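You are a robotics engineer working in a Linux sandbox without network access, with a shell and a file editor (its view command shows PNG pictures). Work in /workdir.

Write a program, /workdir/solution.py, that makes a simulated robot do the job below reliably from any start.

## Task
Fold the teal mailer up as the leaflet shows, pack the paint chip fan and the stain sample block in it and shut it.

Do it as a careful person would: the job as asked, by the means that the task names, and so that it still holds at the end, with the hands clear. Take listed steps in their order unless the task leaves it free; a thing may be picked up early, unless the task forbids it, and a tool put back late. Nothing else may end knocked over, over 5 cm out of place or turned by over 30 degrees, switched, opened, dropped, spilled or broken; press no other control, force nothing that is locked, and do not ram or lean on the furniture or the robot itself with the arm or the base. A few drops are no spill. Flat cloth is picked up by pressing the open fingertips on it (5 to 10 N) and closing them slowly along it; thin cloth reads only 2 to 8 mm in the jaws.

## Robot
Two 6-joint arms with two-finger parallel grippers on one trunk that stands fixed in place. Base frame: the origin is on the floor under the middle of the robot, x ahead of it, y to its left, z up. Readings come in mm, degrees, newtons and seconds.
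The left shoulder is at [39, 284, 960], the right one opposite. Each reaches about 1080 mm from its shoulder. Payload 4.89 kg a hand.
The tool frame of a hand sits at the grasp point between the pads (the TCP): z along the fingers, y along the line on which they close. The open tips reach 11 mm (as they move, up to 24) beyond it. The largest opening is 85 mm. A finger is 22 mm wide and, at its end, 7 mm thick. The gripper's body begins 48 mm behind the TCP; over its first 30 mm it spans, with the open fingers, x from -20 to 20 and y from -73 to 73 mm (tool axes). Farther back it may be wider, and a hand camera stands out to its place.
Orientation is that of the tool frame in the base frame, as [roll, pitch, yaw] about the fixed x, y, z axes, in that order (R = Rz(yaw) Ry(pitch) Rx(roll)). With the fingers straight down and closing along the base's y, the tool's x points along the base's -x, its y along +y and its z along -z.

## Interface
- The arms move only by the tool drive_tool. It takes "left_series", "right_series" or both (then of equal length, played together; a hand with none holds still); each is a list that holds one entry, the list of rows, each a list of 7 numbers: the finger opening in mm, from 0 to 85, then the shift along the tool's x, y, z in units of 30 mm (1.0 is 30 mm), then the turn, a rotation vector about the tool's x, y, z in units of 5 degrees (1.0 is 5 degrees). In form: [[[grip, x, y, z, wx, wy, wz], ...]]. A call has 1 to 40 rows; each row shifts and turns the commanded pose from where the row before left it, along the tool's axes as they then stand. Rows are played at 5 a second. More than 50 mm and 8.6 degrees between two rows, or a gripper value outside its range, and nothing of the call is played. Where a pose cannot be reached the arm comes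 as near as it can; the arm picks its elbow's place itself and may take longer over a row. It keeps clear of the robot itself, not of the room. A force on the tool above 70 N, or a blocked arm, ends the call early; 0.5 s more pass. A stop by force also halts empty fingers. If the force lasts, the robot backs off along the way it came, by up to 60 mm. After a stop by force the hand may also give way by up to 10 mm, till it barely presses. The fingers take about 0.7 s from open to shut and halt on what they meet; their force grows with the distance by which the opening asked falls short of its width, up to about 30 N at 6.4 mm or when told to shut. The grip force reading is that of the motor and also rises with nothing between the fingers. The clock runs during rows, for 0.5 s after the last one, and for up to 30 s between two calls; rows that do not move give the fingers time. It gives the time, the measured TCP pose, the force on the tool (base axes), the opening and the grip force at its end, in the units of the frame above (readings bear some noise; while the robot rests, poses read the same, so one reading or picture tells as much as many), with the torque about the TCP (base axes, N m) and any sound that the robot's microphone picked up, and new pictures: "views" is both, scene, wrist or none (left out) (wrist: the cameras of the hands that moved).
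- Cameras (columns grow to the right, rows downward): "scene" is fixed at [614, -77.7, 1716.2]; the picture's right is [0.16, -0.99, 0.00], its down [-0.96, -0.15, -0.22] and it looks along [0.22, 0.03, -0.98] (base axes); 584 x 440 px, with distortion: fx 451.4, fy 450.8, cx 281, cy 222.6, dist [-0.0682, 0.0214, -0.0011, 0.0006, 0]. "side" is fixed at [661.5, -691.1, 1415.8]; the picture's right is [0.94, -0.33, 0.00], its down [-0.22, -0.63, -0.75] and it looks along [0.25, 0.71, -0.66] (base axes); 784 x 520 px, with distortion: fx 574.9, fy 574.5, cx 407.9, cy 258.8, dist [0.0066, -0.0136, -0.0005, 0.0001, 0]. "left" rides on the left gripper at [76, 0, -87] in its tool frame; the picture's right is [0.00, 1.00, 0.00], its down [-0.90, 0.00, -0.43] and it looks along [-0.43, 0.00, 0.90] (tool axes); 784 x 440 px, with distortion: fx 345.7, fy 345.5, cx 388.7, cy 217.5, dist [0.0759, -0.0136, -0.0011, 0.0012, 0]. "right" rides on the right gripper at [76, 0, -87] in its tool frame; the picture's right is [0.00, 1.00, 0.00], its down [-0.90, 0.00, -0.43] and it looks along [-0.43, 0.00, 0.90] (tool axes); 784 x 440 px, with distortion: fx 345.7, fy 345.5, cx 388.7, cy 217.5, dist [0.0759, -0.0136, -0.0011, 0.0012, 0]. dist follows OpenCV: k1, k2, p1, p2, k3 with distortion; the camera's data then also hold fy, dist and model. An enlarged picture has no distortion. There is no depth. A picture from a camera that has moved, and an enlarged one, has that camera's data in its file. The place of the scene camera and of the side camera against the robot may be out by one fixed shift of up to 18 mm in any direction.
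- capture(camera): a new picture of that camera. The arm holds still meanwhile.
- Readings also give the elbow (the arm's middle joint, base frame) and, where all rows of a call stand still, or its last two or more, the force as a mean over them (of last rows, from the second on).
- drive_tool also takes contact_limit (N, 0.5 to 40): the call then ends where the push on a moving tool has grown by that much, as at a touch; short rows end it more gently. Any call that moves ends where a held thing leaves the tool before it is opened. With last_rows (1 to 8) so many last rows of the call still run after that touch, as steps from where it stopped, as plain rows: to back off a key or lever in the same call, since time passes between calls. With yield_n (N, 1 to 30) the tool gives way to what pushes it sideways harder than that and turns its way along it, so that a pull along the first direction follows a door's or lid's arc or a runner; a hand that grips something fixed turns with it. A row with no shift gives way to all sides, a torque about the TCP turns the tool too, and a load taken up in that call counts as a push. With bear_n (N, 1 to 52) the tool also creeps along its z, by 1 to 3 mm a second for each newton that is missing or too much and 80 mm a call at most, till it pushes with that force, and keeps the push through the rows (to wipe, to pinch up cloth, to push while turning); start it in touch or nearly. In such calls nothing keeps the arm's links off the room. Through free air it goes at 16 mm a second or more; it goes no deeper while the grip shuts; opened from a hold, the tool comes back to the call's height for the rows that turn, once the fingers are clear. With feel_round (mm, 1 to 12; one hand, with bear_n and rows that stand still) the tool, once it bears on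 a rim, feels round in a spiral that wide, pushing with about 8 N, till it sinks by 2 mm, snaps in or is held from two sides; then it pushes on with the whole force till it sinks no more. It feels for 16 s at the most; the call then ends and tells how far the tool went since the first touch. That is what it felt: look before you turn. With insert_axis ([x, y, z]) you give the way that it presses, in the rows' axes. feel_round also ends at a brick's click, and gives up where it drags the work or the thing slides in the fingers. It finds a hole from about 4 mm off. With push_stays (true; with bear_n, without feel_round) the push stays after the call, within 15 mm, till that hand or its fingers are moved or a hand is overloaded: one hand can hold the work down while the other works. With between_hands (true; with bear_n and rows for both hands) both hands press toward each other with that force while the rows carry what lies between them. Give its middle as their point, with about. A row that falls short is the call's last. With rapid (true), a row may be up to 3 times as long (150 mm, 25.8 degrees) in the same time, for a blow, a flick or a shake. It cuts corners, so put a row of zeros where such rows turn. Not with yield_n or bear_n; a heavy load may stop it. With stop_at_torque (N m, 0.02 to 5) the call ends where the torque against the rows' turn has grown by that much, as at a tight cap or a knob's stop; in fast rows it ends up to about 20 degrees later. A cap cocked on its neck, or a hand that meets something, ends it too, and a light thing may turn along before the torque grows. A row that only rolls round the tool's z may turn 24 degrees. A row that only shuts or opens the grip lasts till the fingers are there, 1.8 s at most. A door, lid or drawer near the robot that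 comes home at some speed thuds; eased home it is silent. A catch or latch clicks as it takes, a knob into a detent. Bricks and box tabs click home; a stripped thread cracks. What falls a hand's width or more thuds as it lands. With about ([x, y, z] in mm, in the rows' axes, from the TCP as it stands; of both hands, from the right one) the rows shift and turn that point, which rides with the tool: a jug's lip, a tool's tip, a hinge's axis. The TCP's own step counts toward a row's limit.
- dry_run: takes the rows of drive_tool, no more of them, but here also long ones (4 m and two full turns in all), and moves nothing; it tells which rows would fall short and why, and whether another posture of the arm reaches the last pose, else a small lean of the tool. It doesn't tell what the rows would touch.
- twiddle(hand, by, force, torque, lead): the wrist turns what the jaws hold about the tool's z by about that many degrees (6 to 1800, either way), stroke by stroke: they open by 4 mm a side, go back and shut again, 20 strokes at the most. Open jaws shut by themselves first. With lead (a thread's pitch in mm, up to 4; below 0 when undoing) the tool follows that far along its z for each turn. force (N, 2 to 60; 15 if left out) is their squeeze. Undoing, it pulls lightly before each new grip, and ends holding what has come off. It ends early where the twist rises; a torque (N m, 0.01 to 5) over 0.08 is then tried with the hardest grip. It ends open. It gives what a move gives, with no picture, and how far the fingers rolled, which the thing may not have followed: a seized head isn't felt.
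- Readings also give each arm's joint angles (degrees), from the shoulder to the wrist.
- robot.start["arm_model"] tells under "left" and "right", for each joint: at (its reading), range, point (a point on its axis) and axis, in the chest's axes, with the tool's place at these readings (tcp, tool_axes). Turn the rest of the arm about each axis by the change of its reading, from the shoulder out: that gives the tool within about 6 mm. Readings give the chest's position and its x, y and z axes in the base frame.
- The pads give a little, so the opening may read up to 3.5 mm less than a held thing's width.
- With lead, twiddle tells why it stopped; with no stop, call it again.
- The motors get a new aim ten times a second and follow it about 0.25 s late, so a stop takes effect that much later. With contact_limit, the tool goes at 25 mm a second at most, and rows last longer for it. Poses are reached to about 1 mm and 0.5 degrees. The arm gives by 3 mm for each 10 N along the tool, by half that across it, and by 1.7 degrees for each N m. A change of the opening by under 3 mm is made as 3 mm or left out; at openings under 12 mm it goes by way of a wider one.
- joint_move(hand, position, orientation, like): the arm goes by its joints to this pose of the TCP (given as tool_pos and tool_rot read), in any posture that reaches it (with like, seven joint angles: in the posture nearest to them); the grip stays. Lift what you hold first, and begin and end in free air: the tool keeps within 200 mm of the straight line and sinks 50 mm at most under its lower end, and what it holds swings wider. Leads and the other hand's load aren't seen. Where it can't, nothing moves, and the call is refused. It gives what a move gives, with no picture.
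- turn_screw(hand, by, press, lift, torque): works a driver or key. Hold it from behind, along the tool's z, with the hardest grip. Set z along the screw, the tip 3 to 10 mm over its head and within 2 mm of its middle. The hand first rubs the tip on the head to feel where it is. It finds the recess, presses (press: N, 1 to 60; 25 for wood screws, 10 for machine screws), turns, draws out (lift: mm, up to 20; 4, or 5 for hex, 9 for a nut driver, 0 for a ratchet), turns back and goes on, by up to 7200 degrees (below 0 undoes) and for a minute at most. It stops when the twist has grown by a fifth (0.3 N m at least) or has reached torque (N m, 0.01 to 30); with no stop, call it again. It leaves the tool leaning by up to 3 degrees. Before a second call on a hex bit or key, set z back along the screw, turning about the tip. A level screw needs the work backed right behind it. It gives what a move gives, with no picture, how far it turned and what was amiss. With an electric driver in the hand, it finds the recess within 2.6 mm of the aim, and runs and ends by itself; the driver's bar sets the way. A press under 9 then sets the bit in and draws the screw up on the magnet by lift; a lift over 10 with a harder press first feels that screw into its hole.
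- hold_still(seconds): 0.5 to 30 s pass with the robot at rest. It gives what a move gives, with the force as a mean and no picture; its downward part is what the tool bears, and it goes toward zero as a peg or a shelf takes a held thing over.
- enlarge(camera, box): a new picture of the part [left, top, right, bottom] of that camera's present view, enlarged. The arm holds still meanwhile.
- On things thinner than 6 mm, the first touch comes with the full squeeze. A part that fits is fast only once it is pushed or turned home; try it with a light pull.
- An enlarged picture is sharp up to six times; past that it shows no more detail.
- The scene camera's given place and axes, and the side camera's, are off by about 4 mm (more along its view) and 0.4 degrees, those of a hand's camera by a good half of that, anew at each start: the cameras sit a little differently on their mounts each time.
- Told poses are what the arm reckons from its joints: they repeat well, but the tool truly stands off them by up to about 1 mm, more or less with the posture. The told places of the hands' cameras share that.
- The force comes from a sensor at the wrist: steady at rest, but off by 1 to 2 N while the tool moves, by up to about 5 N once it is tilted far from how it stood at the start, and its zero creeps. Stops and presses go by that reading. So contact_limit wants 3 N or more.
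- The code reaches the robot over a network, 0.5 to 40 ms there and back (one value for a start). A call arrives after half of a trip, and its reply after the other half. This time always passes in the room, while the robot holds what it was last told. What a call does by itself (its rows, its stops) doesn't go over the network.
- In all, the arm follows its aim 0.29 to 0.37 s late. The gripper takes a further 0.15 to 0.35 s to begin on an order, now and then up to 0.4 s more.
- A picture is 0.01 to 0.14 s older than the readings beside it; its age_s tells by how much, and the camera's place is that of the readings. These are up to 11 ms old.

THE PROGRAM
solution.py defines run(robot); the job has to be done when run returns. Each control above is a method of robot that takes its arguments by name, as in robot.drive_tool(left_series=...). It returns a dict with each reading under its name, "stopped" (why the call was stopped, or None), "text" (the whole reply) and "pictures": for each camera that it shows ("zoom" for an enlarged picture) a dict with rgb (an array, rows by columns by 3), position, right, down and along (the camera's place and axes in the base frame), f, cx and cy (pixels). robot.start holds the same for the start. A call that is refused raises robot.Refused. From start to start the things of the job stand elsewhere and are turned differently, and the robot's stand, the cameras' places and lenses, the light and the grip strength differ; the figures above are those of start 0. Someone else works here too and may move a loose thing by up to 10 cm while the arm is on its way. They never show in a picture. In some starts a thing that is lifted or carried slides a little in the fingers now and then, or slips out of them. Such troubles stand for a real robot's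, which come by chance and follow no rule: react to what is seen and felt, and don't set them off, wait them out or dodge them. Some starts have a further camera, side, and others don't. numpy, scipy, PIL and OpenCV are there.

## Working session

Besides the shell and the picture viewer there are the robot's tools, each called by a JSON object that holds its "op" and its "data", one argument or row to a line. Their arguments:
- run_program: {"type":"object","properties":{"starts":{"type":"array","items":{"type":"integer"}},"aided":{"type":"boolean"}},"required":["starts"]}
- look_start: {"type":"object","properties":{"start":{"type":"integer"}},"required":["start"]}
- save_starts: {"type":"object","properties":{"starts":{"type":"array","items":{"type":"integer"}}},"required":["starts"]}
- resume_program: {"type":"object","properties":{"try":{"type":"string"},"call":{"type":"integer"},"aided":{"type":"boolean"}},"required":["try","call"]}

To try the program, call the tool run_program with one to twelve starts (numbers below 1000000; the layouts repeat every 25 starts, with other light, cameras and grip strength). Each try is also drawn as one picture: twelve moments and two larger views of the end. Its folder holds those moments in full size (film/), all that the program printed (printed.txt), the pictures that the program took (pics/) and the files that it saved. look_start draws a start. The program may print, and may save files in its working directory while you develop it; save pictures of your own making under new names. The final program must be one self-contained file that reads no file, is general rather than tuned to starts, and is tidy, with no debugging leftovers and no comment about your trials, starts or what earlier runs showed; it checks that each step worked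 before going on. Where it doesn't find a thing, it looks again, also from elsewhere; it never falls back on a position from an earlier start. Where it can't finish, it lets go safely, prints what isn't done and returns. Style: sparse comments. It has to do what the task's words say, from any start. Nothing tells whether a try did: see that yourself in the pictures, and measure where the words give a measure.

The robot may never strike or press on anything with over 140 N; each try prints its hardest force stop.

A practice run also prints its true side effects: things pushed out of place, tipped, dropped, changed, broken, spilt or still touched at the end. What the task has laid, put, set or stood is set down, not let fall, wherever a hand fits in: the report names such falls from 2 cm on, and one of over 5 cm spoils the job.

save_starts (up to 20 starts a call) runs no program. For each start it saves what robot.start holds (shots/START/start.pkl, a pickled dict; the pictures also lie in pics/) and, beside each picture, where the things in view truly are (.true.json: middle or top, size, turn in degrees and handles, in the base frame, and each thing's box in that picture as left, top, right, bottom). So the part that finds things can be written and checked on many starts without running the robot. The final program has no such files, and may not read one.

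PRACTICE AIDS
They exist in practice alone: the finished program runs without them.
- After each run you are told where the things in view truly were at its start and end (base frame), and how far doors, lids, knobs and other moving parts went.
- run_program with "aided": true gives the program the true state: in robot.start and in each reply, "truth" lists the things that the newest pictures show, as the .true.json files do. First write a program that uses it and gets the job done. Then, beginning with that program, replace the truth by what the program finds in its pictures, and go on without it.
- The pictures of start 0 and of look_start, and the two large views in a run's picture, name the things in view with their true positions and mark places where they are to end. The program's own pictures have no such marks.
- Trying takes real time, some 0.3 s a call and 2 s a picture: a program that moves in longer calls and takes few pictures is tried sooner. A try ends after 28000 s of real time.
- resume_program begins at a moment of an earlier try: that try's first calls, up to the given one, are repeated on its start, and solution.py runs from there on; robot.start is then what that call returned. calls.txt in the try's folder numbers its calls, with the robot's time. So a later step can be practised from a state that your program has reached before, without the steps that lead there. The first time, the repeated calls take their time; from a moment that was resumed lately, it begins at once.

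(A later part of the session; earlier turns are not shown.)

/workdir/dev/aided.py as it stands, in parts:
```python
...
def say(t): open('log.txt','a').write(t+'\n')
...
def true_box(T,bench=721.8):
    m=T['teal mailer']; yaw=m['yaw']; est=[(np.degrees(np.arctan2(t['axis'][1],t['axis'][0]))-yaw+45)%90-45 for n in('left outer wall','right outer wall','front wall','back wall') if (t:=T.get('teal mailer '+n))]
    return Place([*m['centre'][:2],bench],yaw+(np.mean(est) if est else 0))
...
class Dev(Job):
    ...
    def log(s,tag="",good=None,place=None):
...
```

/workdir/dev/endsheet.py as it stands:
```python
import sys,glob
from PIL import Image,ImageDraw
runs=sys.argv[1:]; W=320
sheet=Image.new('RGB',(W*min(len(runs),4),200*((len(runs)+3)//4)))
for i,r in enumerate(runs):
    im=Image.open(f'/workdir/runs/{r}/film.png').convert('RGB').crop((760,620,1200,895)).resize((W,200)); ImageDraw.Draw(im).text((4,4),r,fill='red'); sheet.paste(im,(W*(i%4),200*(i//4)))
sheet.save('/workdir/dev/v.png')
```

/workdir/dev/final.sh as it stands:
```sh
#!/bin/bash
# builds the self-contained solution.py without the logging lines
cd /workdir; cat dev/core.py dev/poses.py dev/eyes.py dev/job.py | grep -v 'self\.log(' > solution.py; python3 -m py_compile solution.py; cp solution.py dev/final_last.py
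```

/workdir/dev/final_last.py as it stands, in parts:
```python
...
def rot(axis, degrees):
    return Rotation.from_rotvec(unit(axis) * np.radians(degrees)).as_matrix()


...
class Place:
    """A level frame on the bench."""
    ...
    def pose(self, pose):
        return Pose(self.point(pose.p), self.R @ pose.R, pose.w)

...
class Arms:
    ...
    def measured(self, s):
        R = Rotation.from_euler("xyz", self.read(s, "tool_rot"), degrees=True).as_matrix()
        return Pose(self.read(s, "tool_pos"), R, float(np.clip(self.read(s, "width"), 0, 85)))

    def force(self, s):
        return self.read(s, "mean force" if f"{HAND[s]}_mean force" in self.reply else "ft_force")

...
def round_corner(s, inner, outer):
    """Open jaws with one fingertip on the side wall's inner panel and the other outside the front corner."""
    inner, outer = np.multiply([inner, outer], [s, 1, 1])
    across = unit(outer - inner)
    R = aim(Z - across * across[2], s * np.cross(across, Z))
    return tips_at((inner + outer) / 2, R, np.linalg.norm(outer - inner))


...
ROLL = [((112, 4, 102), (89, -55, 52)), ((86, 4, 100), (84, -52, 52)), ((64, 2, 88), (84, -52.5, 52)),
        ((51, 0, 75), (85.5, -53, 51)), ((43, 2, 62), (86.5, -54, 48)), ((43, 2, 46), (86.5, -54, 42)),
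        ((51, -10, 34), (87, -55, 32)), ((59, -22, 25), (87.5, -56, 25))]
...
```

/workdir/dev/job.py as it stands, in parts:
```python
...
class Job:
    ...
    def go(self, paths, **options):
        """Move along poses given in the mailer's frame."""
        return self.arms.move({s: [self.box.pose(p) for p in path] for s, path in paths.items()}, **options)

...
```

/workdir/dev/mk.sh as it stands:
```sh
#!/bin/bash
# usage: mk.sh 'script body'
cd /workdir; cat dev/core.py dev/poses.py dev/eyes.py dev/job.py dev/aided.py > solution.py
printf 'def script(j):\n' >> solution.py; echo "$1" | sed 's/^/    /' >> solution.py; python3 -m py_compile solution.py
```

```bash
cd /workdir && cat > dev/cyc.txt <<'E'
s=-1; j.robot.capture(camera='right'); T=j.robot.ALL; b=true_box(T); m=j.arms.measured(s); want=round_corner(s,*ROLL[2])
R=m.R@want.R.T; yaw=np.degrees(np.arctan2(R[1,0],R[0,0])); j.box=Place(m.p-rot(Z,yaw)@want.p,yaw); j.bench=721.8
j.arms.goal[s]=j.box.pose(want)
for n in range(24):
  off=np.array([[0,0,0],OFF])
  path=[round_corner(s,*(np.array(ROLL[k])+off)) for k in ((3,4,5) if n%2==0 else (4,3,2))]
  try: j.go({s:path},step=2+n%3,turn=2+n%3)
  except Trouble as e: say(f'   {n} STOP {e}'[:100])
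  j.robot.capture(camera='right'); j.log(f"{n} z{j.robot.T['teal mailer']['centre'][2]} {j.arms.force(s)@j.box.R}")
E
dev/mk.sh "$(sed 's/OFF/[0,0,0]/' dev/cyc.txt)"
```

```text
(no output)
```

{"op": "resume_program", "data": {
  "try": "068_start440",
  "call": 134,
  "aided": true
}}

```text
start 440: the program ran to its end; ended at 469 s after 50 calls; force stops 0; side effects: wj mailer front is still touched; wj mailer right side is still touched; wj mailer right inner is still touched; picture: runs/078_start440/film.png
truly, at the start (base frame, mm): teal mailer middle [798.0, 17.0, 723.0], turned 22.0 degrees; paint chip fan middle [690.0, 387.0, 731.0], turned 155.0 degrees; teal mailer inside top [797.0, 20.0, 725.0], turned 22.0 degrees; stain sample block middle [839.0, -242.0, 731.0], turned 131.0 degrees; teal mailer tuck flap middle [707.0, 241.0, 723.0], turned to -0.0 degrees (shut 90.0, open 0.0); teal mailer left inner wall middle [618.0, -56.0, 723.0], turned to -0.0 degrees (shut 90.0, open 0.0); teal mailer left lid wing middle [639.0, 129.0, 723.0], turned to 0.0 degrees (shut 90.0, open 0.0); teal mailer left front ear middle [724.0, -101.0, 723.0], turned to -0.0 degrees (shut 90.0, open 0.0); teal mailer left wall top middle [650.0, -43.0, 723.0], turned to -0.0 degrees (shut 90.0, open 0.0); teal mailer lid middle [736.0, 169.0, 723.0], turned to -0.0 degrees (shut 90.0, open 0.0); teal mailer left outer wall middle [682.0, -30.0, 723.0], turned to -0.0 degrees (shut 90.0, open 0.0); teal mailer right lid wing middle [834.0, 208.0, 723.0], turned to 0.0 degrees (shut 90.0, open 0.0); teal mailer left back ear middle [663.0, 50.0, 723.0], turned to 0.0 degrees (shut 90.0, open 0.0); teal mailer back wall middle [767.0, 94.0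, 723.0], turned to -0.0 degrees (shut 90.0, open 0.0); teal mailer front wall middle [829.0, -60.0, 723.0], turned to 0.0 degrees (shut 90.0, open 0.0); teal mailer right back ear middle [872.0, 135.0, 723.0], turned to 0.0 degrees (shut 90.0, open 0.0)
truly, at the end (base frame, mm): teal mailer middle [585.0, -2.0, 728.0], turned -90.0 degrees; paint chip fan middle [690.0, 387.0, 731.0], turned 155.0 degrees; teal mailer inside top [590.0, -2.0, 730.0], turned -90.0 degrees; stain sample block middle [839.0, -242.0, 731.0], turned 131.0 degrees; teal mailer right inner wall middle [586.0, -88.0, 761.0], turned to 86.9 degrees (shut 90.0, open 0.0); teal mailer right outer wall middle [586.0, -95.0, 761.0], turned to 89.6 degrees (shut 90.0, open 0.0); teal mailer right wall top middle [587.0, -91.0, 792.0], turned to 93.5 degrees (shut 90.0, open 0.0); teal mailer right front ear middle [557.0, -91.0, 760.0], turned to 89.4 degrees (shut 90.0, open 0.0); teal mailer left inner wall middle [589.0, 105.0, 800.0], turned to 40.7 degrees (shut 90.0, open 0.0); teal mailer left front ear middle [559.0, 89.0, 759.0], turned to 88.0 degrees (shut 90.0, open 0.0); teal mailer left wall top middle [589.0, 131.0, 780.0], turned to 53.9 degrees (shut 90.0, open 0.0); teal mailer left outer wall middle [587.0, 112.0, 752.0], turned to 51.0 degrees (shut 90.0, open 0.0); teal mailer left back ear middle [616.0, 90.0, 757.0], turned to 86.0 degrees (shut 90.0, open 0.0); teal mailer front wall middle [535.0, -1.0, 762.0], turned to 90.4 degrees (shut 90.0, open 0.0); teal mailer right lid wing middle [658.0, -107.0, 836.0], turned to 0.0 degrees (shut 90.0, open 0.0); teal mailer back wall middle [638.0, -2.0, 758.0], turned to 89.5 degrees (shut 90.0, open 0.0)
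truly, parts that move: teal mailer tuck flap turns from 90 (shut) to 0 (open) degrees: -0 at the start, -0 to -0 on the way, -0 at the end; teal mailer left inner wall turns from 90 (shut) to 0 (open) degrees: -0 at the start, -0 to 80.8 on the way, 40.7 at the end; teal mailer left lid wing turns from 90 (shut) to 0 (open) degrees: 0 at the start, 0 to 8.2 on the way, 8.2 at the end; teal mailer left front ear turns from 90 (shut) to 0 (open) degrees: -0 at the start, -0 to 90.1 on the way, 88 at the end; teal mailer left wall top turns from 90 (shut) to 0 (open) degrees: -0 at the start, -0 to 99.3 on the way, 53.9 at the end; teal mailer lid turns from 90 (shut) to 0 (open) degrees: -0 at the start, -0 to -0 on the way, -0 at the end; teal mailer left outer wall turns from 90 (shut) to 0 (open) degrees: -0 at the start, -0 to 90.4 on the way, 51 at the end; teal mailer right lid wing turns from 90 (shut) to 0 (open) degrees: 0 at the start, 0 to 0 on the way, 0 at the end
DONE
```

```bash
cd /workdir && cat runs/078_start440/log.txt | cut -c1-130
```

```text
  [2] stopped in row 21 (left hand): the held thing left the tool; the comma
[4 t379] 0 z724.0 [-1.5 -1.9  4.1]|[2 2] -1 lT=99 lI=16
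[6 t383] 1 z724.0 [-0.6  0.7 -1.2]|[2 2] -1 lO=82 lT=66 lI=5
[8 t387] 2 z724.0 [ 0.3 -0.9  2.6]|[1 2] -1 lO=86 lI=32
[10 t392] 3 z728.0 [-1.8  0.  -1.6]|[ 2 -2] -1 lBE=87 lO=64 lT=77 lI=20
[12 t396] 4 z727.0 [-2.5 -0.6 12.5]|l[-3 -1 12]|[ 3 -2] -1 lO=78 lT=41 lI=81
[14 t400] 5 z728.0 [-0.4  0.9 -1.8]|[ 2 -3] -1 lBE=86 lO=53 lT=59 lI=44
[16 t405] 6 z729.0 [-0.5 -0.5  0. ]|[ 2 -3] -1 lBE=86 lO=52 lT=54 lI=41
[18 t408] 7 z729.0 [-0.5  0.5 -1.2]|[ 2 -3] -1 lBE=86 lO=52 lT=54 lI=41
[20 t411] 8 z729.0 [-0.6 -0.3 -0.3]|[ 2 -3] -1 lBE=86 lO=52 lT=54 lI=41
[22 t416] 9 z729.0 [-2.1 -0.7 -1.9]|[ 2 -2] -1 lBE=86 lO=51 lT=54 lI=41
[24 t420] 10 z729.0 [-0.4 -0.4 -0.1]|[ 2 -3] -1 lBE=86 lO=51 lT=54 lI=41
[26 t423] 11 z728.0 [-0.9  0.2 -1.5]|[ 2 -3] -1 lBE=86 lO=51 lT=54 lI=41
[28 t428] 12 z729.0 [-0.1 -0.1 -0.1]|[ 2 -3] -1 lBE=86 lO=51 lT=54 lI=41
[30 t431] 13 z728.0 [-1.3  0.6 -1.1]|[ 2 -3] -1 lBE=86 lO=51 lT=54 lI=41
[32 t434] 14 z729.0 [-0.6 -0.4 -0.2]|[ 2 -3] -1 lBE=86 lO=51 lT=54 lI=41
[34 t439] 15 z729.0 [-1.   1.4 -1.7]|[ 2 -3] -1 lBE=86 lO=51 lT=54 lI=41
[36 t443] 16 z729.0 [-1.  -0.4  0.4]|[ 2 -3] -1 lBE=86 lO=51 lT=54 lI=41
[38 t446] 17 z729.0 [-0.8 -0.5 -1.5]|[ 2 -2] -1 lBE=86 lO=51 lT=54 lI=41
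[40 t451] 18 z728.0 [-0.4 -1.3 -0.2]|[ 2 -3] -1 lBE=86 lO=51 lT=54 lI=41
[42 t454] 19 z729.0 [-1.2  0.3 -1.1]|[ 2 -3] -1 lBE=86 lO=51 lT=54 lI=41
[44 t457] 20 z729.0 [-0.3 -0.2 -0.2]|[ 2 -3] -1 lBE=86 lO=51 lT=54 lI=41
[46 t462] 21 z729.0 [-0.3 -0.3 -1.4]|[ 2 -3] -1 lBE=86 lO=51 lT=54 lI=41
[48 t466] 22 z729.0 [-0.3  0.  -0.3]|[ 2 -3] -1 lBE=86 lO=51 lT=54 lI=41
[50 t469] 23 z728.0 [-0.8  0.  -1.8]|[ 2 -3] -1 lBE=86 lO=51 lT=54 lI=41
```

```bash
cd /workdir; dev/final.sh; md5sum solution.py; cp solution.py dev/final_3275.py
```

```text
3275424b25acdf3978a3b3a0c988693f  solution.py
```

{"op": "run_program", "data": {
  "starts": [570,596,624,628,657,684]
}}

```text
start 570: the program ran to its end; ended at 813 s after 294 calls; force stops 0; side effects: none; picture: runs/079_start570/film.png
truly, at the start (base frame, mm): teal mailer middle [795.0, 136.0, 723.0], turned -53.0 degrees; paint chip fan middle [808.0, 362.0, 731.0], turned -151.0 degrees; teal mailer inside top [798.0, 139.0, 725.0], turned -53.0 degrees; stain sample block middle [777.0, -148.0, 731.0], turned 149.0 degrees; teal mailer left inner wall middle [679.0, 292.0, 723.0], turned to -0.0 degrees (shut 90.0, open 0.0); teal mailer left wall top middle [699.0, 264.0, 723.0], turned to -0.0 degrees (shut 90.0, open 0.0); teal mailer left front ear middle [662.0, 178.0, 723.0], turned to -0.0 degrees (shut 90.0, open 0.0); teal mailer left outer wall middle [720.0, 237.0, 723.0], turned to -0.0 degrees (shut 90.0, open 0.0); teal mailer left back ear middle [793.0, 275.0, 723.0], turned to 0.0 degrees (shut 90.0, open 0.0); teal mailer right front ear middle [797.0, -3.0, 723.0], turned to -0.0 degrees (shut 90.0, open 0.0); teal mailer front wall middle [729.0, 87.0, 723.0], turned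 to 0.0 degrees (shut 90.0, open 0.0); teal mailer left lid wing middle [864.0, 319.0, 723.0], turned to 0.0 degrees (shut 90.0, open 0.0)
truly, at the end (base frame, mm): teal mailer middle [669.0, -1.0, 723.0], turned -91.0 degrees; paint chip fan middle [666.0, 1.0, 734.0], turned -91.0 degrees; teal mailer inside top [673.0, -1.0, 725.0], turned -91.0 degrees; stain sample block middle [666.0, -1.0, 751.0], turned -91.0 degrees; teal mailer left wall top middle [671.0, 89.0, 786.0], turned to 93.4 degrees (shut 90.0, open 0.0); teal mailer right wall top middle [668.0, -91.0, 786.0], turned to 94.2 degrees (shut 90.0, open 0.0); teal mailer left front ear middle [641.0, 90.0, 754.0], turned to 89.4 degrees (shut 90.0, open 0.0); teal mailer left outer wall middle [671.0, 93.0, 755.0], turned to 89.6 degrees (shut 90.0, open 0.0); teal mailer right front ear middle [639.0, -91.0, 754.0], turned to 89.4 degrees (shut 90.0, open 0.0); teal mailer left lid wing middle [672.0, 82.0, 761.0], turned to 89.0 degrees (shut 90.0, open 0.0); teal mailer left inner wall middle [671.0, 86.0, 755.0], turned to 85.9 degrees (shut 90.0, open 0.0); teal mailer right outer wall middle [668.0, -94.0, 755.0], turned to 89.6 degrees (shut 90.0, open 0.0); teal mailer right lid wing middle [670.0, -83.0, 761.0], turned to 89.0 degrees (shut 90.0, open 0.0); teal mailer right inner wall middle [668.0, -87.0, 755.0], turned to 85.1 degrees (shut 90.0, open 0.0); teal mailer left back ear middle [699.0, 89.0, 753.0], turned to 89.5 degrees (shut 90.0, open 0.0); teal mailer right back ear middle [697.0, -91.0, 753.0], turned to 89.5 degrees (shut 90.0, open 0.0)
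truly, parts that move: teal mailer left inner wall turns from 90 (shut) to 0 (open) degrees: -0 at the start, -1.2 to 104.5 on the way, 85.9 at the end; teal mailer left wall top turns from 90 (shut) to 0 (open) degrees: -0 at the start, -1.2 to 99.5 on the way, 93.4 at the end; teal mailer left front ear turns from 90 (shut) to 0 (open) degrees: -0 at the start, -0 to 170.9 on the way, 89.4 at the end; teal mailer left outer wall turns from 90 (shut) to 0 (open) degrees: -0 at the start, -1.4 to 90.4 on the way, 89.6 at the end; teal mailer left back ear turns from 90 (shut) to 0 (open) degrees: 0 at the start, -12.6 to 169.6 on the way, 89.5 at the end; teal mailer right front ear turns from 90 (shut) to 0 (open) degrees: -0 at the start, -0 to 127.6 on the way, 89.4 at the end; teal mailer front wall turns from 90 (shut) to 0 (open) degrees: 0 at the start, 0 to 130.5 on the way, 89.3 at the end; teal mailer left lid wing turns from 90 (shut) to 0 (open) degrees: 0 at the start, 0 to 171.4 on the way, 89 at the end
Done: the mailer is folded, packed and shut.

start 596: the program ran to its end; ended at 762 s after 275 calls; force stops 0; side effects: none; picture: runs/079_start596/film.png
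truly, at the start (base frame, mm): teal mailer middle [823.0, 82.0, 723.0], turned 131.0 degrees; paint chip fan middle [813.0, 377.0, 731.0], turned 19.0 degrees; teal mailer inside top [820.0, 79.0, 725.0], turned 131.0 degrees; stain sample block middle [874.0, -306.0, 731.0], turned 54.0 degrees; teal mailer right inner wall middle [696.0, 228.0, 723.0], turned to -0.0 degrees (shut 90.0, open 0.0); teal mailer right wall top middle [718.0, 202.0, 723.0], turned to -0.0 degrees (shut 90.0, open 0.0); teal mailer right outer wall middle [741.0, 176.0, 723.0], turned to -0.0 degrees (shut 90.0, open 0.0); teal mailer right front ear middle [811.0, 220.0, 723.0], turned to -0.0 degrees (shut 90.0, open 0.0); teal mailer right back ear middle [688.0, 113.0, 723.0], turned to 0.0 degrees (shut 90.0, open 0.0); teal mailer right lid wing middle [630.0, 53.0, 723.0], turned to 0.0 degrees (shut 90.0, open 0.0); teal mailer front wall middle [886.0, 136.0, 723.0], turned to 0.0 degrees (shut 90.0, open 0.0); teal mailer back wall middle [761.0, 27.0, 723.0], turned to -0.0 degrees (shut 90.0, open 0.0); teal mailer lid middle [699.0, -26.0, 723.0], turned to -0.0 degrees (shut 90.0, open 0.0)
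truly, at the end (base frame, mm): teal mailer middle [665.0, 0.0, 723.0], turned -91.0 degrees; paint chip fan middle [662.0, 2.0, 734.0], turned 88.0 degrees; teal mailer inside top [669.0, 0.0, 725.0], turned -91.0 degrees; stain sample block middle [661.0, -4.0, 751.0], turned 89.0 degrees; teal mailer left wall top middle [667.0, 90.0, 786.0], turned to 93.4 degrees (shut 90.0, open 0.0); teal mailer right wall top middle [663.0, -90.0, 786.0], turned to 94.2 degrees (shut 90.0, open 0.0); teal mailer left front ear middle [638.0, 91.0, 754.0], turned to 89.4 degrees (shut 90.0, open 0.0); teal mailer right front ear middle [634.0, -90.0, 754.0], turned to 89.4 degrees (shut 90.0, open 0.0); teal mailer left outer wall middle [667.0, 93.0, 755.0], turned to 89.6 degrees (shut 90.0, open 0.0); teal mailer left lid wing middle [669.0, 82.0, 761.0], turned to 89.0 degrees (shut 90.0, open 0.0); teal mailer left inner wall middle [667.0, 86.0, 755.0], turned to 86.0 degrees (shut 90.0, open 0.0); teal mailer right outer wall middle [663.0, -94.0, 755.0], turned to 89.6 degrees (shut 90.0, open 0.0); teal mailer right lid wing middle [665.0, -83.0, 761.0], turned to 89.0 degrees (shut 90.0, open 0.0); teal mailer right inner wall middle [663.0, -87.0, 755.0], turned to 85.1 degrees (shut 90.0, open 0.0); teal mailer left back ear middle [696.0, 89.0, 753.0], turned to 89.5 degrees (shut 90.0, open 0.0); teal mailer right back ear middle [692.0, -91.0, 753.0], turned to 89.5 degrees (shut 90.0, open 0.0)
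truly, parts that move: teal mailer right inner wall turns from 90 (shut) to 0 (open) degrees: -0 at the start, -1.3 to 109 on the way, 85.1 at the end; teal mailer right wall top turns from 90 (shut) to 0 (open) degrees: -0 at the start, -1.1 to 98.6 on the way, 94.2 at the end; teal mailer right outer wall turns from 90 (shut) to 0 (open) degrees: -0 at the start, -1.3 to 90.4 on the way, 89.6 at the end; teal mailer right front ear turns from 90 (shut) to 0 (open) degrees: -0 at the start, -0.2 to 127.1 on the way, 89.4 at the end; teal mailer right back ear turns from 90 (shut) to 0 (open) degrees: 0 at the start, -10.2 to 127.6 on the way, 89.5 at the end; teal mailer right lid wing turns from 90 (shut) to 0 (open) degrees: 0 at the start, 0 to 172 on the way, 89 at the end; teal mailer front wall turns from 90 (shut) to 0 (open) degrees: 0 at the start, 0 to 128.9 on the way, 89.3 at the end; teal mailer back wall turns from 90 (shut) to 0 (open) degrees: -0 at the start, -0 to 140.6 on the way, 91.1 at the end
Done: the mailer is folded, packed and shut.

start 624: the program ran to its end; ended at 759 s after 266 calls; force stops 0; side effects: none; picture: runs/079_start624/film.png
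truly, at the start (base frame, mm): teal mailer middle [724.0, 29.0, 723.0], turned -106.0 degrees; paint chip fan middle [773.0, 337.0, 731.0], turned -8.0 degrees; teal mailer inside top [728.0, 28.0, 725.0], turned -106.0 degrees; stain sample block middle [673.0, -391.0, 731.0], turned 22.0 degrees; teal mailer right inner wall middle [670.0, -157.0, 723.0], turned to -0.0 degrees (shut 90.0, open 0.0); teal mailer right front ear middle [614.0, -56.0, 723.0], turned to -0.0 degrees (shut 90.0, open 0.0); teal mailer right wall top middle [679.0, -124.0, 723.0], turned to -0.0 degrees (shut 90.0, open 0.0); teal mailer right outer wall middle [689.0, -91.0, 723.0], turned to -0.0 degrees (shut 90.0, open 0.0); teal mailer left front ear middle [677.0, 160.0, 723.0], turned to -0.0 degrees (shut 90.0, open 0.0); teal mailer right back ear middle [771.0, -102.0, 723.0], turned to 0.0 degrees (shut 90.0, open 0.0); teal mailer front wall middle [644.0, 52.0, 723.0], turned to 0.0 degrees (shut 90.0, open 0.0); teal mailer left outer wall middle [758.0, 149.0, 723.0], turned to -0.0 degrees (shut 90.0, open 0.0); teal mailer left wall top middle [768.0, 183.0, 723.0], turned to -0.0 degrees (shut 90.0, open 0.0); teal mailer left inner wall middle [777.0, 215.0, 723.0], turned to -0.0 degrees (shut 90.0, open 0.0); teal mailer back wall middle [804.0, 6.0, 723.0], turned to -0.0 degrees (shut 90.0, open 0.0); teal mailer right lid wing middle [852.0, -117.0, 723.0], turned to 0.0 degrees (shut 90.0, open 0.0)
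truly, at the end (base frame, mm): teal mailer middle [674.0, -2.0, 723.0], turned -90.0 degrees; paint chip fan middle [669.0, -6.0, 734.0], turned -89.0 degrees; teal mailer inside top [678.0, -2.0, 725.0], turned -90.0 degrees; stain sample block middle [668.0, -6.0, 751.0], turned 90.0 degrees; teal mailer left wall top middle [674.0, 89.0, 786.0], turned to 93.1 degrees (shut 90.0, open 0.0); teal mailer right wall top middle [673.0, -92.0, 786.0], turned to 94.3 degrees (shut 90.0, open 0.0); teal mailer left front ear middle [645.0, 89.0, 754.0], turned to 89.4 degrees (shut 90.0, open 0.0); teal mailer left outer wall middle [674.0, 92.0, 755.0], turned to 89.6 degrees (shut 90.0, open 0.0); teal mailer left lid wing middle [676.0, 81.0, 761.0], turned to 89.0 degrees (shut 90.0, open 0.0); teal mailer left inner wall middle [674.0, 85.0, 755.0], turned to 86.3 degrees (shut 90.0, open 0.0); teal mailer right front ear middle [644.0, -92.0, 754.0], turned to 89.4 degrees (shut 90.0, open 0.0); teal mailer right outer wall middle [673.0, -95.0, 755.0], turned to 89.6 degrees (shut 90.0, open 0.0); teal mailer right lid wing middle [675.0, -84.0, 761.0], turned to 89.0 degrees (shut 90.0, open 0.0); teal mailer right inner wall middle [673.0, -88.0, 755.0], turned to 85.0 degrees (shut 90.0, open 0.0); teal mailer left back ear middle [703.0, 88.0, 753.0], turned to 89.5 degrees (shut 90.0, open 0.0); teal mailer right back ear middle [702.0, -92.0, 753.0], turned to 89.5 degrees (shut 90.0, open 0.0)
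truly, parts that move: teal mailer right inner wall turns from 90 (shut) to 0 (open) degrees: -0 at the start, -1.3 to 109.4 on the way, 85 at the end; teal mailer right front ear turns from 90 (shut) to 0 (open) degrees: -0 at the start, -0 to 126.5 on the way, 89.4 at the end; teal mailer right wall top turns from 90 (shut) to 0 (open) degrees: -0 at the start, -1.1 to 98.8 on the way, 94.3 at the end; teal mailer right outer wall turns from 90 (shut) to 0 (open) degrees: -0 at the start, -1 to 90.4 on the way, 89.6 at the end; teal mailer left front ear turns from 90 (shut) to 0 (open) degrees: -0 at the start, -0 to 168.6 on the way, 89.4 at the end; teal mailer right back ear turns from 90 (shut) to 0 (open) degrees: 0 at the start, -11.9 to 126.9 on the way, 89.5 at the end; teal mailer front wall turns from 90 (shut) to 0 (open) degrees: 0 at the start, 0 to 131.4 on the way, 89.3 at the end; teal mailer left outer wall turns from 90 (shut) to 0 (open) degrees: -0 at the start, -0 to 90.4 on the way, 89.6 at the end
Done: the mailer is folded, packed and shut.

start 628: the program ran to its end; ended at 768 s after 280 calls; force stops 0; side effects: none; picture: runs/079_start628/film.png
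truly, at the start (base frame, mm): teal mailer middle [781.0, -33.0, 723.0], turned -147.0 degrees; paint chip fan middle [835.0, 505.0, 731.0], turned -113.0 degrees; teal mailer inside top [783.0, -36.0, 725.0], turned -147.0 degrees; stain sample block middle [703.0, -248.0, 731.0], turned -84.0 degrees; teal mailer right lid wing middle [781.0, -228.0, 723.0], turned to 0.0 degrees (shut 90.0, open 0.0); teal mailer right back ear middle [730.0, -162.0, 723.0], turned to 0.0 degrees (shut 90.0, open 0.0); teal mailer right inner wall middle [618.0, -137.0, 723.0], turned to -0.0 degrees (shut 90.0, open 0.0); teal mailer right wall top middle [646.0, -119.0, 723.0], turned to -0.0 degrees (shut 90.0, open 0.0); teal mailer right outer wall middle [676.0, -100.0, 723.0], turned to -0.0 degrees (shut 90.0, open 0.0); teal mailer lid middle [870.0, -171.0, 723.0], turned to -0.0 degrees (shut 90.0, open 0.0); teal mailer tuck flap middle [911.0, -237.0, 723.0], turned to -0.0 degrees (shut 90.0, open 0.0); teal mailer back wall middle [826.0, -103.0, 723.0], turned to -0.0 degrees (shut 90.0, open 0.0); teal mailer right front ear middle [642.0, -24.0, 723.0], turned to -0.0 degrees (shut 90.0, open 0.0); teal mailer left front ear middle [832.0, 97.0, 723.0], turned to -0.0 degrees (shut 90.0, open 0.0); teal mailer front wall middle [737.0, 37.0, 723.0], turned to 0.0 degrees (shut 90.0, open 0.0); teal mailer left lid wing middle [958.0, -115.0, 723.0], turned to 0.0 degrees (shut 90.0, open 0.0)
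truly, at the end (base frame, mm): teal mailer middle [696.0, -3.0, 723.0], turned -92.0 degrees; paint chip fan middle [693.0, -1.0, 734.0], turned -93.0 degrees; teal mailer inside top [700.0, -3.0, 725.0], turned -92.0 degrees; stain sample block middle [692.0, -5.0, 751.0], turned -92.0 degrees; teal mailer left wall top middle [699.0, 87.0, 786.0], turned to 93.3 degrees (shut 90.0, open 0.0); teal mailer right wall top middle [694.0, -93.0, 786.0], turned to 94.8 degrees (shut 90.0, open 0.0); teal mailer left front ear middle [670.0, 88.0, 754.0], turned to 89.4 degrees (shut 90.0, open 0.0); teal mailer right front ear middle [664.0, -92.0, 754.0], turned to 89.4 degrees (shut 90.0, open 0.0); teal mailer left outer wall middle [699.0, 91.0, 755.0], turned to 89.6 degrees (shut 90.0, open 0.0); teal mailer left lid wing middle [701.0, 79.0, 761.0], turned to 91.6 degrees (shut 90.0, open 0.0); teal mailer left inner wall middle [699.0, 84.0, 755.0], turned to 86.1 degrees (shut 90.0, open 0.0); teal mailer right outer wall middle [693.0, -96.0, 755.0], turned to 89.6 degrees (shut 90.0, open 0.0); teal mailer right lid wing middle [695.0, -85.0, 761.0], turned to 89.0 degrees (shut 90.0, open 0.0); teal mailer right inner wall middle [694.0, -89.0, 755.0], turned to 84.6 degrees (shut 90.0, open 0.0); teal mailer left back ear middle [728.0, 86.0, 753.0], turned to 89.5 degrees (shut 90.0, open 0.0); teal mailer right back ear middle [722.0, -94.0, 753.0], turned to 89.5 degrees (shut 90.0, open 0.0)
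truly, parts that move: teal mailer right lid wing turns from 90 (shut) to 0 (open) degrees: 0 at the start, -0.1 to 171.7 on the way, 89 at the end; teal mailer right back ear turns from 90 (shut) to 0 (open) degrees: 0 at the start, -14.4 to 126.8 on the way, 89.5 at the end; teal mailer right inner wall turns from 90 (shut) to 0 (open) degrees: -0 at the start, -1.3 to 108.8 on the way, 84.6 at the end; teal mailer right wall top turns from 90 (shut) to 0 (open) degrees: -0 at the start, -1.3 to 98.5 on the way, 94.8 at the end; teal mailer right outer wall turns from 90 (shut) to 0 (open) degrees: -0 at the start, -1.2 to 90.4 on the way, 89.6 at the end; teal mailer lid turns from 90 (shut) to 0 (open) degrees: -0 at the start, -47.1 to 91.4 on the way, 91.4 at the end; teal mailer tuck flap turns from 90 (shut) to 0 (open) degrees: -0 at the start, -0 to 113.7 on the way, 88.1 at the end; teal mailer back wall turns from 90 (shut) to 0 (open) degrees: -0 at the start, -0 to 142.2 on the way, 91.1 at the end
Done: the mailer is folded, packed and shut.

start 657: the program ran to its end; ended at 764 s after 284 calls; force stops 0; side effects: none; picture: runs/079_start657/film.png
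truly, at the start (base frame, mm): teal mailer middle [772.0, 188.0, 723.0], turned 152.0 degrees; paint chip fan middle [692.0, 413.0, 731.0], turned -173.0 degrees; teal mailer inside top [770.0, 185.0, 725.0], turned 152.0 degrees; stain sample block middle [766.0, -373.0, 731.0], turned 153.0 degrees; teal mailer right front ear middle [711.0, 313.0, 723.0], turned to -0.0 degrees (shut 90.0, open 0.0); teal mailer right inner wall middle [601.0, 279.0, 723.0], turned to -0.0 degrees (shut 90.0, open 0.0); teal mailer right wall top middle [631.0, 263.0, 723.0], turned to -0.0 degrees (shut 90.0, open 0.0); teal mailer right outer wall middle [661.0, 247.0, 723.0], turned to -0.0 degrees (shut 90.0, open 0.0); teal mailer tuck flap middle [659.0, -26.0, 723.0], turned to -0.0 degrees (shut 90.0, open 0.0); teal mailer front wall middle [811.0, 262.0, 723.0], turned to 0.0 degrees (shut 90.0, open 0.0); teal mailer right back ear middle [634.0, 169.0, 723.0], turned to 0.0 degrees (shut 90.0, open 0.0); teal mailer lid middle [695.0, 43.0, 723.0], turned to -0.0 degrees (shut 90.0, open 0.0); teal mailer left lid wing middle [788.0, -6.0, 723.0], turned to 0.0 degrees (shut 90.0, open 0.0); teal mailer back wall middle [733.0, 115.0, 723.0], turned to -0.0 degrees (shut 90.0, open 0.0); teal mailer right lid wing middle [602.0, 92.0, 723.0], turned to 0.0 degrees (shut 90.0, open 0.0); teal mailer left back ear middle [833.0, 64.0, 723.0], turned to 0.0 degrees (shut 90.0, open 0.0)
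truly, at the end (base frame, mm): teal mailer middle [673.0, -1.0, 723.0], turned -90.0 degrees; paint chip fan middle [668.0, 1.0, 734.0], turned -89.0 degrees; teal mailer inside top [677.0, -1.0, 725.0], turned -90.0 degrees; stain sample block middle [668.0, 0.0, 751.0], turned 90.0 degrees; teal mailer left wall top middle [674.0, 89.0, 786.0], turned to 92.9 degrees (shut 90.0, open 0.0); teal mailer right wall top middle [673.0, -91.0, 786.0], turned to 94.7 degrees (shut 90.0, open 0.0); teal mailer left front ear middle [645.0, 89.0, 754.0], turned to 89.4 degrees (shut 90.0, open 0.0); teal mailer left outer wall middle [674.0, 93.0, 755.0], turned to 89.6 degrees (shut 90.0, open 0.0); teal mailer left lid wing middle [675.0, 81.0, 761.0], turned to 89.0 degrees (shut 90.0, open 0.0); teal mailer right front ear middle [644.0, -91.0, 754.0], turned to 89.4 degrees (shut 90.0, open 0.0); teal mailer left inner wall middle [674.0, 86.0, 756.0], turned to 86.5 degrees (shut 90.0, open 0.0); teal mailer right outer wall middle [673.0, -94.0, 755.0], turned to 89.6 degrees (shut 90.0, open 0.0); teal mailer right lid wing middle [675.0, -83.0, 761.0], turned to 89.0 degrees (shut 90.0, open 0.0); teal mailer right inner wall middle [673.0, -87.0, 755.0], turned to 84.6 degrees (shut 90.0, open 0.0); teal mailer left back ear middle [702.0, 89.0, 753.0], turned to 89.5 degrees (shut 90.0, open 0.0); teal mailer right back ear middle [701.0, -91.0, 753.0], turned to 89.5 degrees (shut 90.0, open 0.0)
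truly, parts that move: teal mailer right front ear turns from 90 (shut) to 0 (open) degrees: -0 at the start, -0 to 126.7 on the way, 89.4 at the end; teal mailer right inner wall turns from 90 (shut) to 0 (open) degrees: -0 at the start, -1.1 to 107.3 on the way, 84.6 at the end; teal mailer right wall top turns from 90 (shut) to 0 (open) degrees: -0 at the start, -1.1 to 99 on the way, 94.7 at the end; teal mailer right outer wall turns from 90 (shut) to 0 (open) degrees: -0 at the start, -1.1 to 90.4 on the way, 89.6 at the end; teal mailer tuck flap turns from 90 (shut) to 0 (open) degrees: -0 at the start, -0 to 112.6 on the way, 88.1 at the end; teal mailer front wall turns from 90 (shut) to 0 (open) degrees: 0 at the start, 0 to 131.9 on the way, 89.2 at the end; teal mailer right back ear turns from 90 (shut) to 0 (open) degrees: 0 at the start, -12 to 127.2 on the way, 89.5 at the end; teal mailer lid turns from 90 (shut) to 0 (open) degrees: -0 at the start, -46.9 to 91.4 on the way, 91.4 at the end
Done: the mailer is folded, packed and shut.

start 684: the program ran to its end; ended at 863 s after 318 calls; force stops 0; side effects: none; picture: runs/079_start684/film.png
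truly, at the start (base frame, mm): teal mailer middle [749.0, -23.0, 723.0], turned -73.0 degrees; paint chip fan middle [682.0, 342.0, 731.0], turned 108.0 degrees; teal mailer inside top [752.0, -22.0, 725.0], turned -73.0 degrees; stain sample block middle [940.0, -289.0, 731.0], turned 67.0 degrees; teal mailer left inner wall middle [692.0, 162.0, 723.0], turned to -0.0 degrees (shut 90.0, open 0.0); teal mailer left front ear middle [638.0, 61.0, 723.0], turned to -0.0 degrees (shut 90.0, open 0.0); teal mailer left wall top middle [702.0, 130.0, 723.0], turned to -0.0 degrees (shut 90.0, open 0.0); teal mailer left outer wall middle [712.0, 96.0, 723.0], turned to -0.0 degrees (shut 90.0, open 0.0); teal mailer right front ear middle [703.0, -155.0, 723.0], turned to -0.0 degrees (shut 90.0, open 0.0); teal mailer left back ear middle [794.0, 108.0, 723.0], turned to 0.0 degrees (shut 90.0, open 0.0); teal mailer front wall middle [669.0, -47.0, 723.0], turned to 0.0 degrees (shut 90.0, open 0.0); teal mailer right inner wall middle [805.0, -209.0, 723.0], turned to -0.0 degrees (shut 90.0, open 0.0); teal mailer right wall top middle [795.0, -176.0, 723.0], turned to -0.0 degrees (shut 90.0, open 0.0); teal mailer right outer wall middle [785.0, -143.0, 723.0], turned to -0.0 degrees (shut 90.0, open 0.0)
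truly, at the end (base frame, mm): teal mailer middle [676.0, -2.0, 723.0], turned -91.0 degrees; paint chip fan middle [673.0, -2.0, 734.0], turned 89.0 degrees; teal mailer inside top [680.0, -2.0, 725.0], turned -91.0 degrees; stain sample block middle [673.0, -1.0, 751.0], turned 89.0 degrees; teal mailer left wall top middle [678.0, 88.0, 786.0], turned to 92.9 degrees (shut 90.0, open 0.0); teal mailer right wall top middle [675.0, -92.0, 786.0], turned to 94.8 degrees (shut 90.0, open 0.0); teal mailer left front ear middle [649.0, 88.0, 754.0], turned to 89.4 degrees (shut 90.0, open 0.0); teal mailer left outer wall middle [678.0, 91.0, 755.0], turned to 89.6 degrees (shut 90.0, open 0.0); teal mailer left lid wing middle [680.0, 80.0, 761.0], turned to 89.0 degrees (shut 90.0, open 0.0); teal mailer right front ear middle [645.0, -92.0, 754.0], turned to 89.4 degrees (shut 90.0, open 0.0); teal mailer left inner wall middle [678.0, 84.0, 756.0], turned to 86.4 degrees (shut 90.0, open 0.0); teal mailer right outer wall middle [675.0, -96.0, 755.0], turned to 89.6 degrees (shut 90.0, open 0.0); teal mailer right lid wing middle [676.0, -85.0, 761.0], turned to 89.0 degrees (shut 90.0, open 0.0); teal mailer right inner wall middle [675.0, -89.0, 755.0], turned to 84.6 degrees (shut 90.0, open 0.0); teal mailer left back ear middle [706.0, 87.0, 753.0], turned to 89.5 degrees (shut 90.0, open 0.0); teal mailer right back ear middle [703.0, -93.0, 753.0], turned to 89.5 degrees (shut 90.0, open 0.0)
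truly, parts that move: teal mailer left inner wall turns from 90 (shut) to 0 (open) degrees: -0 at the start, -1.3 to 110.1 on the way, 86.4 at the end; teal mailer left front ear turns from 90 (shut) to 0 (open) degrees: -0 at the start, -0 to 165.6 on the way, 89.4 at the end; teal mailer left wall top turns from 90 (shut) to 0 (open) degrees: -0 at the start, -1.2 to 99.1 on the way, 92.9 at the end; teal mailer left outer wall turns from 90 (shut) to 0 (open) degrees: -0 at the start, -0.9 to 90.4 on the way, 89.6 at the end; teal mailer right front ear turns from 90 (shut) to 0 (open) degrees: -0 at the start, -0 to 125.3 on the way, 89.4 at the end; teal mailer left back ear turns from 90 (shut) to 0 (open) degrees: 0 at the start, -11.4 to 172 on the way, 89.5 at the end; teal mailer front wall turns from 90 (shut) to 0 (open) degrees: 0 at the start, 0 to 129.7 on the way, 89.2 at the end; teal mailer right inner wall turns from 90 (shut) to 0 (open) degrees: -0 at the start, -1.2 to 100.2 on the way, 84.6 at the end
Done: the mailer is folded, packed and shut.
```

```bash
cd /workdir && md5sum solution.py runs/075_start511/solution.py runs/079_start684/solution.py; python3 dev/endsheet.py 079_start570 079_start596 079_start624 079_start628 079_start657 079_start684; python3 - <<'E'
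for r in ('570','596','624','628','657','684'):
    L=[l.split() for l in open(f'/workdir/runs/079_start{r}/calls.txt')]
    out=[];last=0
    for a,b in zip(L,L[1:]+[['0','0','s','x']]):
        if a[3]=='capture' and b[3]!='capture': out.append(f'{a[0]}(+{int(a[0])-last})'); last=int(a[0])
    print(r,' '.join(out))
E
grep -n "open(\|pickle\|truth\|#" solution.py | cut -c1-130; grep -n "print(" solution.py
```

```text
3275424b25acdf3978a3b3a0c988693f  solution.py
3275424b25acdf3978a3b3a0c988693f  runs/075_start511/solution.py
3275424b25acdf3978a3b3a0c988693f  runs/079_start684/solution.py
570 1(+1) 4(+3) 7(+3) 10(+3) 12(+2) 14(+2) 24(+10) 27(+3) 30(+3) 32(+2) 34(+2) 43(+9) 46(+3) 49(+3) 58(+9) 72(+14) 83(+11) 91(+8) 110(+19) 139(+29) 158(+19) 186(+28) 200(+14) 202(+2) 204(+2) 215(+11) 217(+2) 219(+2) 230(+11) 242(+12) 254(+12) 269(+15) 281(+12) 294(+13)
596 1(+1) 4(+3) 7(+3) 10(+3) 13(+3) 16(+3) 25(+9) 39(+14) 50(+11) 58(+8) 77(+19) 111(+34) 130(+19) 165(+35) 179(+14) 181(+2) 183(+2) 194(+11) 196(+2) 198(+2) 200(+2) 211(+11) 223(+12) 235(+12) 250(+15) 262(+12) 275(+13)
624 1(+1) 4(+3) 7(+3) 10(+3) 13(+3) 16(+3) 25(+9) 39(+14) 50(+11) 58(+8) 77(+19) 108(+31) 127(+19) 158(+31) 172(+14) 174(+2) 176(+2) 187(+11) 189(+2) 191(+2) 202(+11) 214(+12) 226(+12) 241(+15) 253(+12) 266(+13)
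628 1(+1) 4(+3) 7(+3) 10(+3) 13(+3) 15(+2) 17(+2) 26(+9) 29(+3) 32(+3) 40(+8) 54(+14) 65(+11) 73(+8) 92(+19) 123(+31) 142(+19) 172(+30) 186(+14) 188(+2) 190(+2) 201(+11) 203(+2) 205(+2) 216(+11) 228(+12) 240(+12) 255(+15) 267(+12) 280(+13)
657 1(+1) 4(+3) 7(+3) 10(+3) 13(+3) 16(+3) 25(+9) 28(+3) 35(+7) 49(+14) 60(+11) 68(+8) 87(+19) 122(+35) 141(+19) 176(+35) 190(+14) 192(+2) 194(+2) 205(+11) 207(+2) 209(+2) 220(+11) 232(+12) 244(+12) 259(+15) 271(+12) 284(+13)
684 1(+1) 4(+3) 7(+3) 10(+3) 12(+2) 14(+2) 23(+9) 26(+3) 29(+3) 32(+3) 41(+9) 55(+14) 66(+11) 74(+8) 93(+19) 121(+28) 140(+19) 173(+33) 187(+14) 189(+2) 191(+2) 200(+9) 203(+3) 205(+2) 207(+2) 218(+11) 220(+2) 222(+2) 224(+2) 234(+10) 237(+3) 239(+2) 241(+2) 243(+2) 254(+11) 266(+12) 278(+12) 293(+15) 305(+12) 318(+13)
44:# ---------------------------------------------------------------- the mailer
45:# Mailer frame: x to its right, y towards the lid, z up from the bench; mm.
113:# ---------------------------------------------------------------- hand poses
230:# ---------------------------------------------------------------- the arms
295:# ---------------------------------------------------------------- grips and pushes, in the mailer frame
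441:# ---------------------------------------------------------------- seeing
714:# ---------------------------------------------------------------- the job
724:    # ------------------------------------------------------------ moving about
815:    # ------------------------------------------------------------ looking
918:    # ------------------------------------------------------------ making room
1005:    # ------------------------------------------------------------ the tray
1125:    # ------------------------------------------------------------ packing and shutting
1265:        print("Done: the mailer is folded, packed and shut.")
1267:        print(f"Not done: could not {job.step} ({error}); the steps after that are left undone.")
```

View /workdir/dev/v.png

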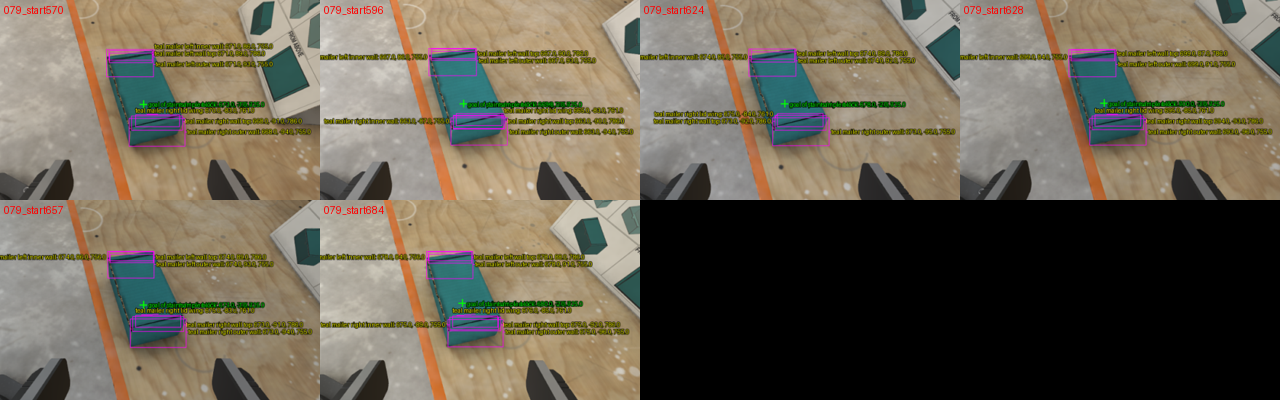

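View /workdir/runs/079_start684/film.png

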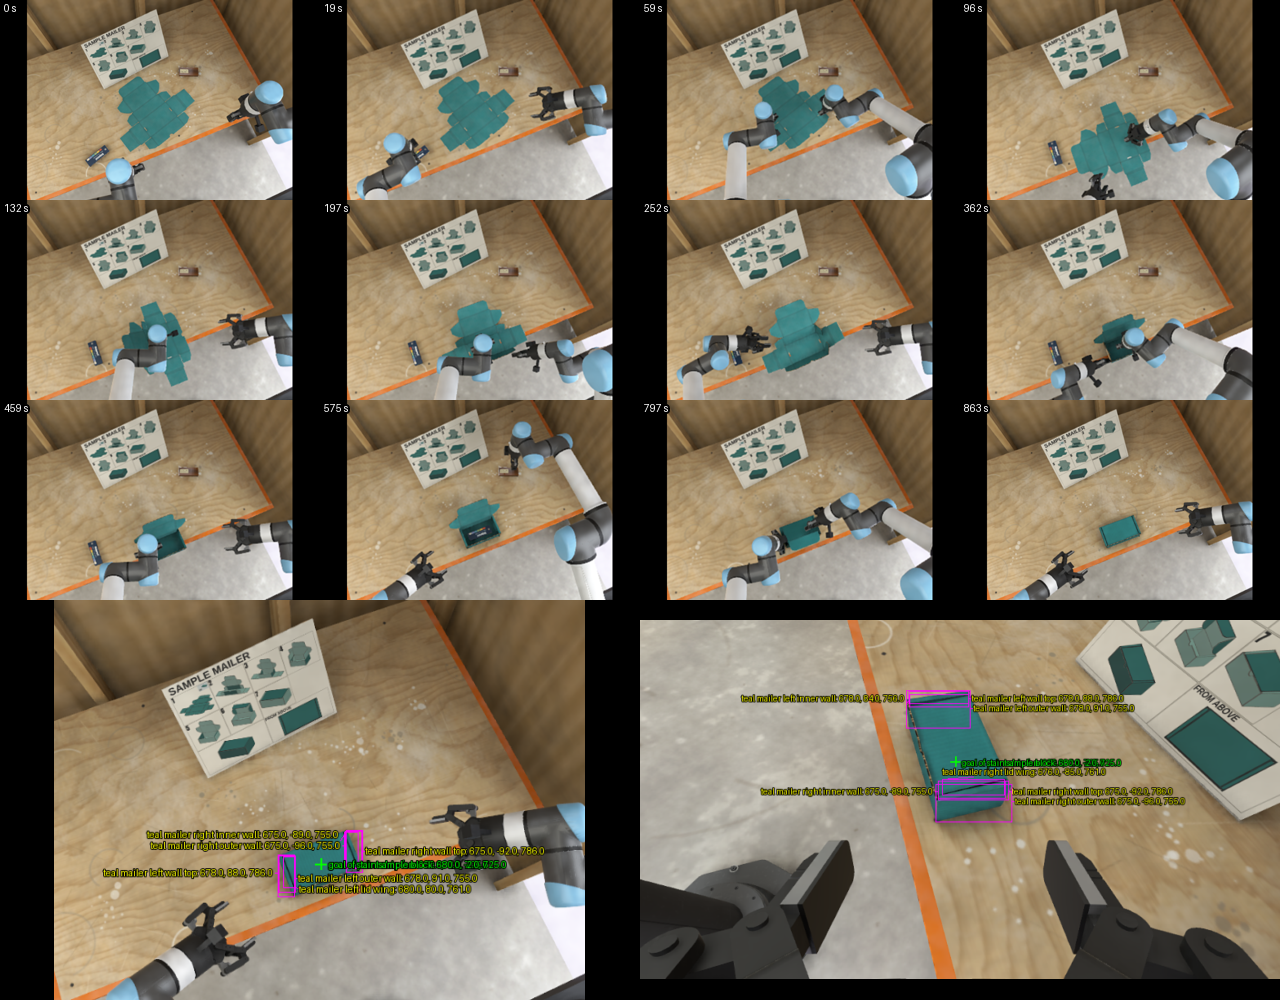

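```bash
cd /workdir && sed -n 187,200p runs/079_start684/calls.txt | tr '\n' ';'; echo; sed -n 222,234p runs/079_start684/calls.txt | tr '\n' ';'; echo; sed -n 13,36p runs/079_start657/calls.txt | tr '\n' ';'; echo; ls runs/079_start684/pics | grep png | tr '\n' ' '; echo; ls runs/079_start657/pics | grep png | head -22 | tr '\n' ' '
dev/mk.sh "print([l for l in j.robot.start['text'].splitlines() if l.startswith(('stop','heard','left_width','right_width'))])"
```

```text
187 489.3 s capture;188 495.6 s drive_tool;189 495.6 s capture;190 497.6 s drive_tool;191 497.6 s capture;192 498.8 s drive_tool;193 500.7 s drive_tool;194 503.2 s drive_tool;195 505.0 s drive_tool;196 506.9 s drive_tool;197 512.9 s drive_tool;198 515.4 s drive_tool;199 515.4 s capture;200 515.5 s capture;
222 575.0 s capture;223 577.0 s drive_tool;224 577.0 s capture;225 578.2 s drive_tool;226 580.1 s drive_tool;227 582.0 s drive_tool;228 584.2 s drive_tool;229 586.1 s drive_tool;230 588.0 s drive_tool;231 594.9 s drive_tool;232 597.3 s drive_tool;233 597.3 s capture;234 597.4 s capture;
13 16.4 s capture;14 21.7 s drive_tool;15 21.7 s capture;16 21.8 s capture;17 23.4 s drive_tool;18 25.0 s drive_tool;19 26.8 s drive_tool;20 35.4 s drive_tool;21 38.0 s drive_tool;22 39.7 s drive_tool;23 47.3 s drive_tool;24 47.3 s capture;25 47.4 s capture;26 55.7 s drive_tool;27 55.7 s capture;28 55.8 s capture;29 57.8 s drive_tool;30 60.2 s drive_tool;31 64.4 s drive_tool;32 66.0 s drive_tool;33 73.7 s drive_tool;34 73.7 s capture;35 73.7 s capture;36 81.9 s drive_tool;
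000_left.png 000_right.png 000_scene.png 000_side.png 001_scene.png 004_right.png 005_left.png 008_right.png 009_left.png 011_right.png 012_left.png 015_left.png 017_left.png 028_right.png 029_left.png 032_right.png 033_left.png 035_right.png 036_left.png 039_right.png 040_left.png 051_right.png 052_left.png 070_right.png 071_left.png 084_right.png 085_left.png 094_right.png 095_left.png 118_right.png 119_left.png 150_right.png 151_left.png 172_right.png 173_left.png 208_right.png 209_left.png 224_right.png 225_left.png 227_left.png 229_left.png 238_right.png 239_left.png 241_right.png 242_left.png 244_left.png 246_left.png 257_right.png 258_left.png 260_right.png 263_right.png 265_right.png 274_right.png 275_left.png 278_right.png 279_left.png 281_right.png 283_right.png 285_right.png 296_right.png 297_left.png 309_right.png 310_left.png 322_right.png 323_left.png 338_right.png 339_left.png 351_right.png 352_left.png 365_right.png 366_left.png 
000_left.png 000_right.png 000_scene.png 000_side.png 001_scene.png 004_right.png 005_left.png 008_right.png 009_left.png 011_right.png 012_left.png 015_right.png 016_left.png 019_right.png 020_left.png 031_right.png 032_left.png 035_right.png 036_left.png 044_right.png 045_left.png 063_right.png 
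```

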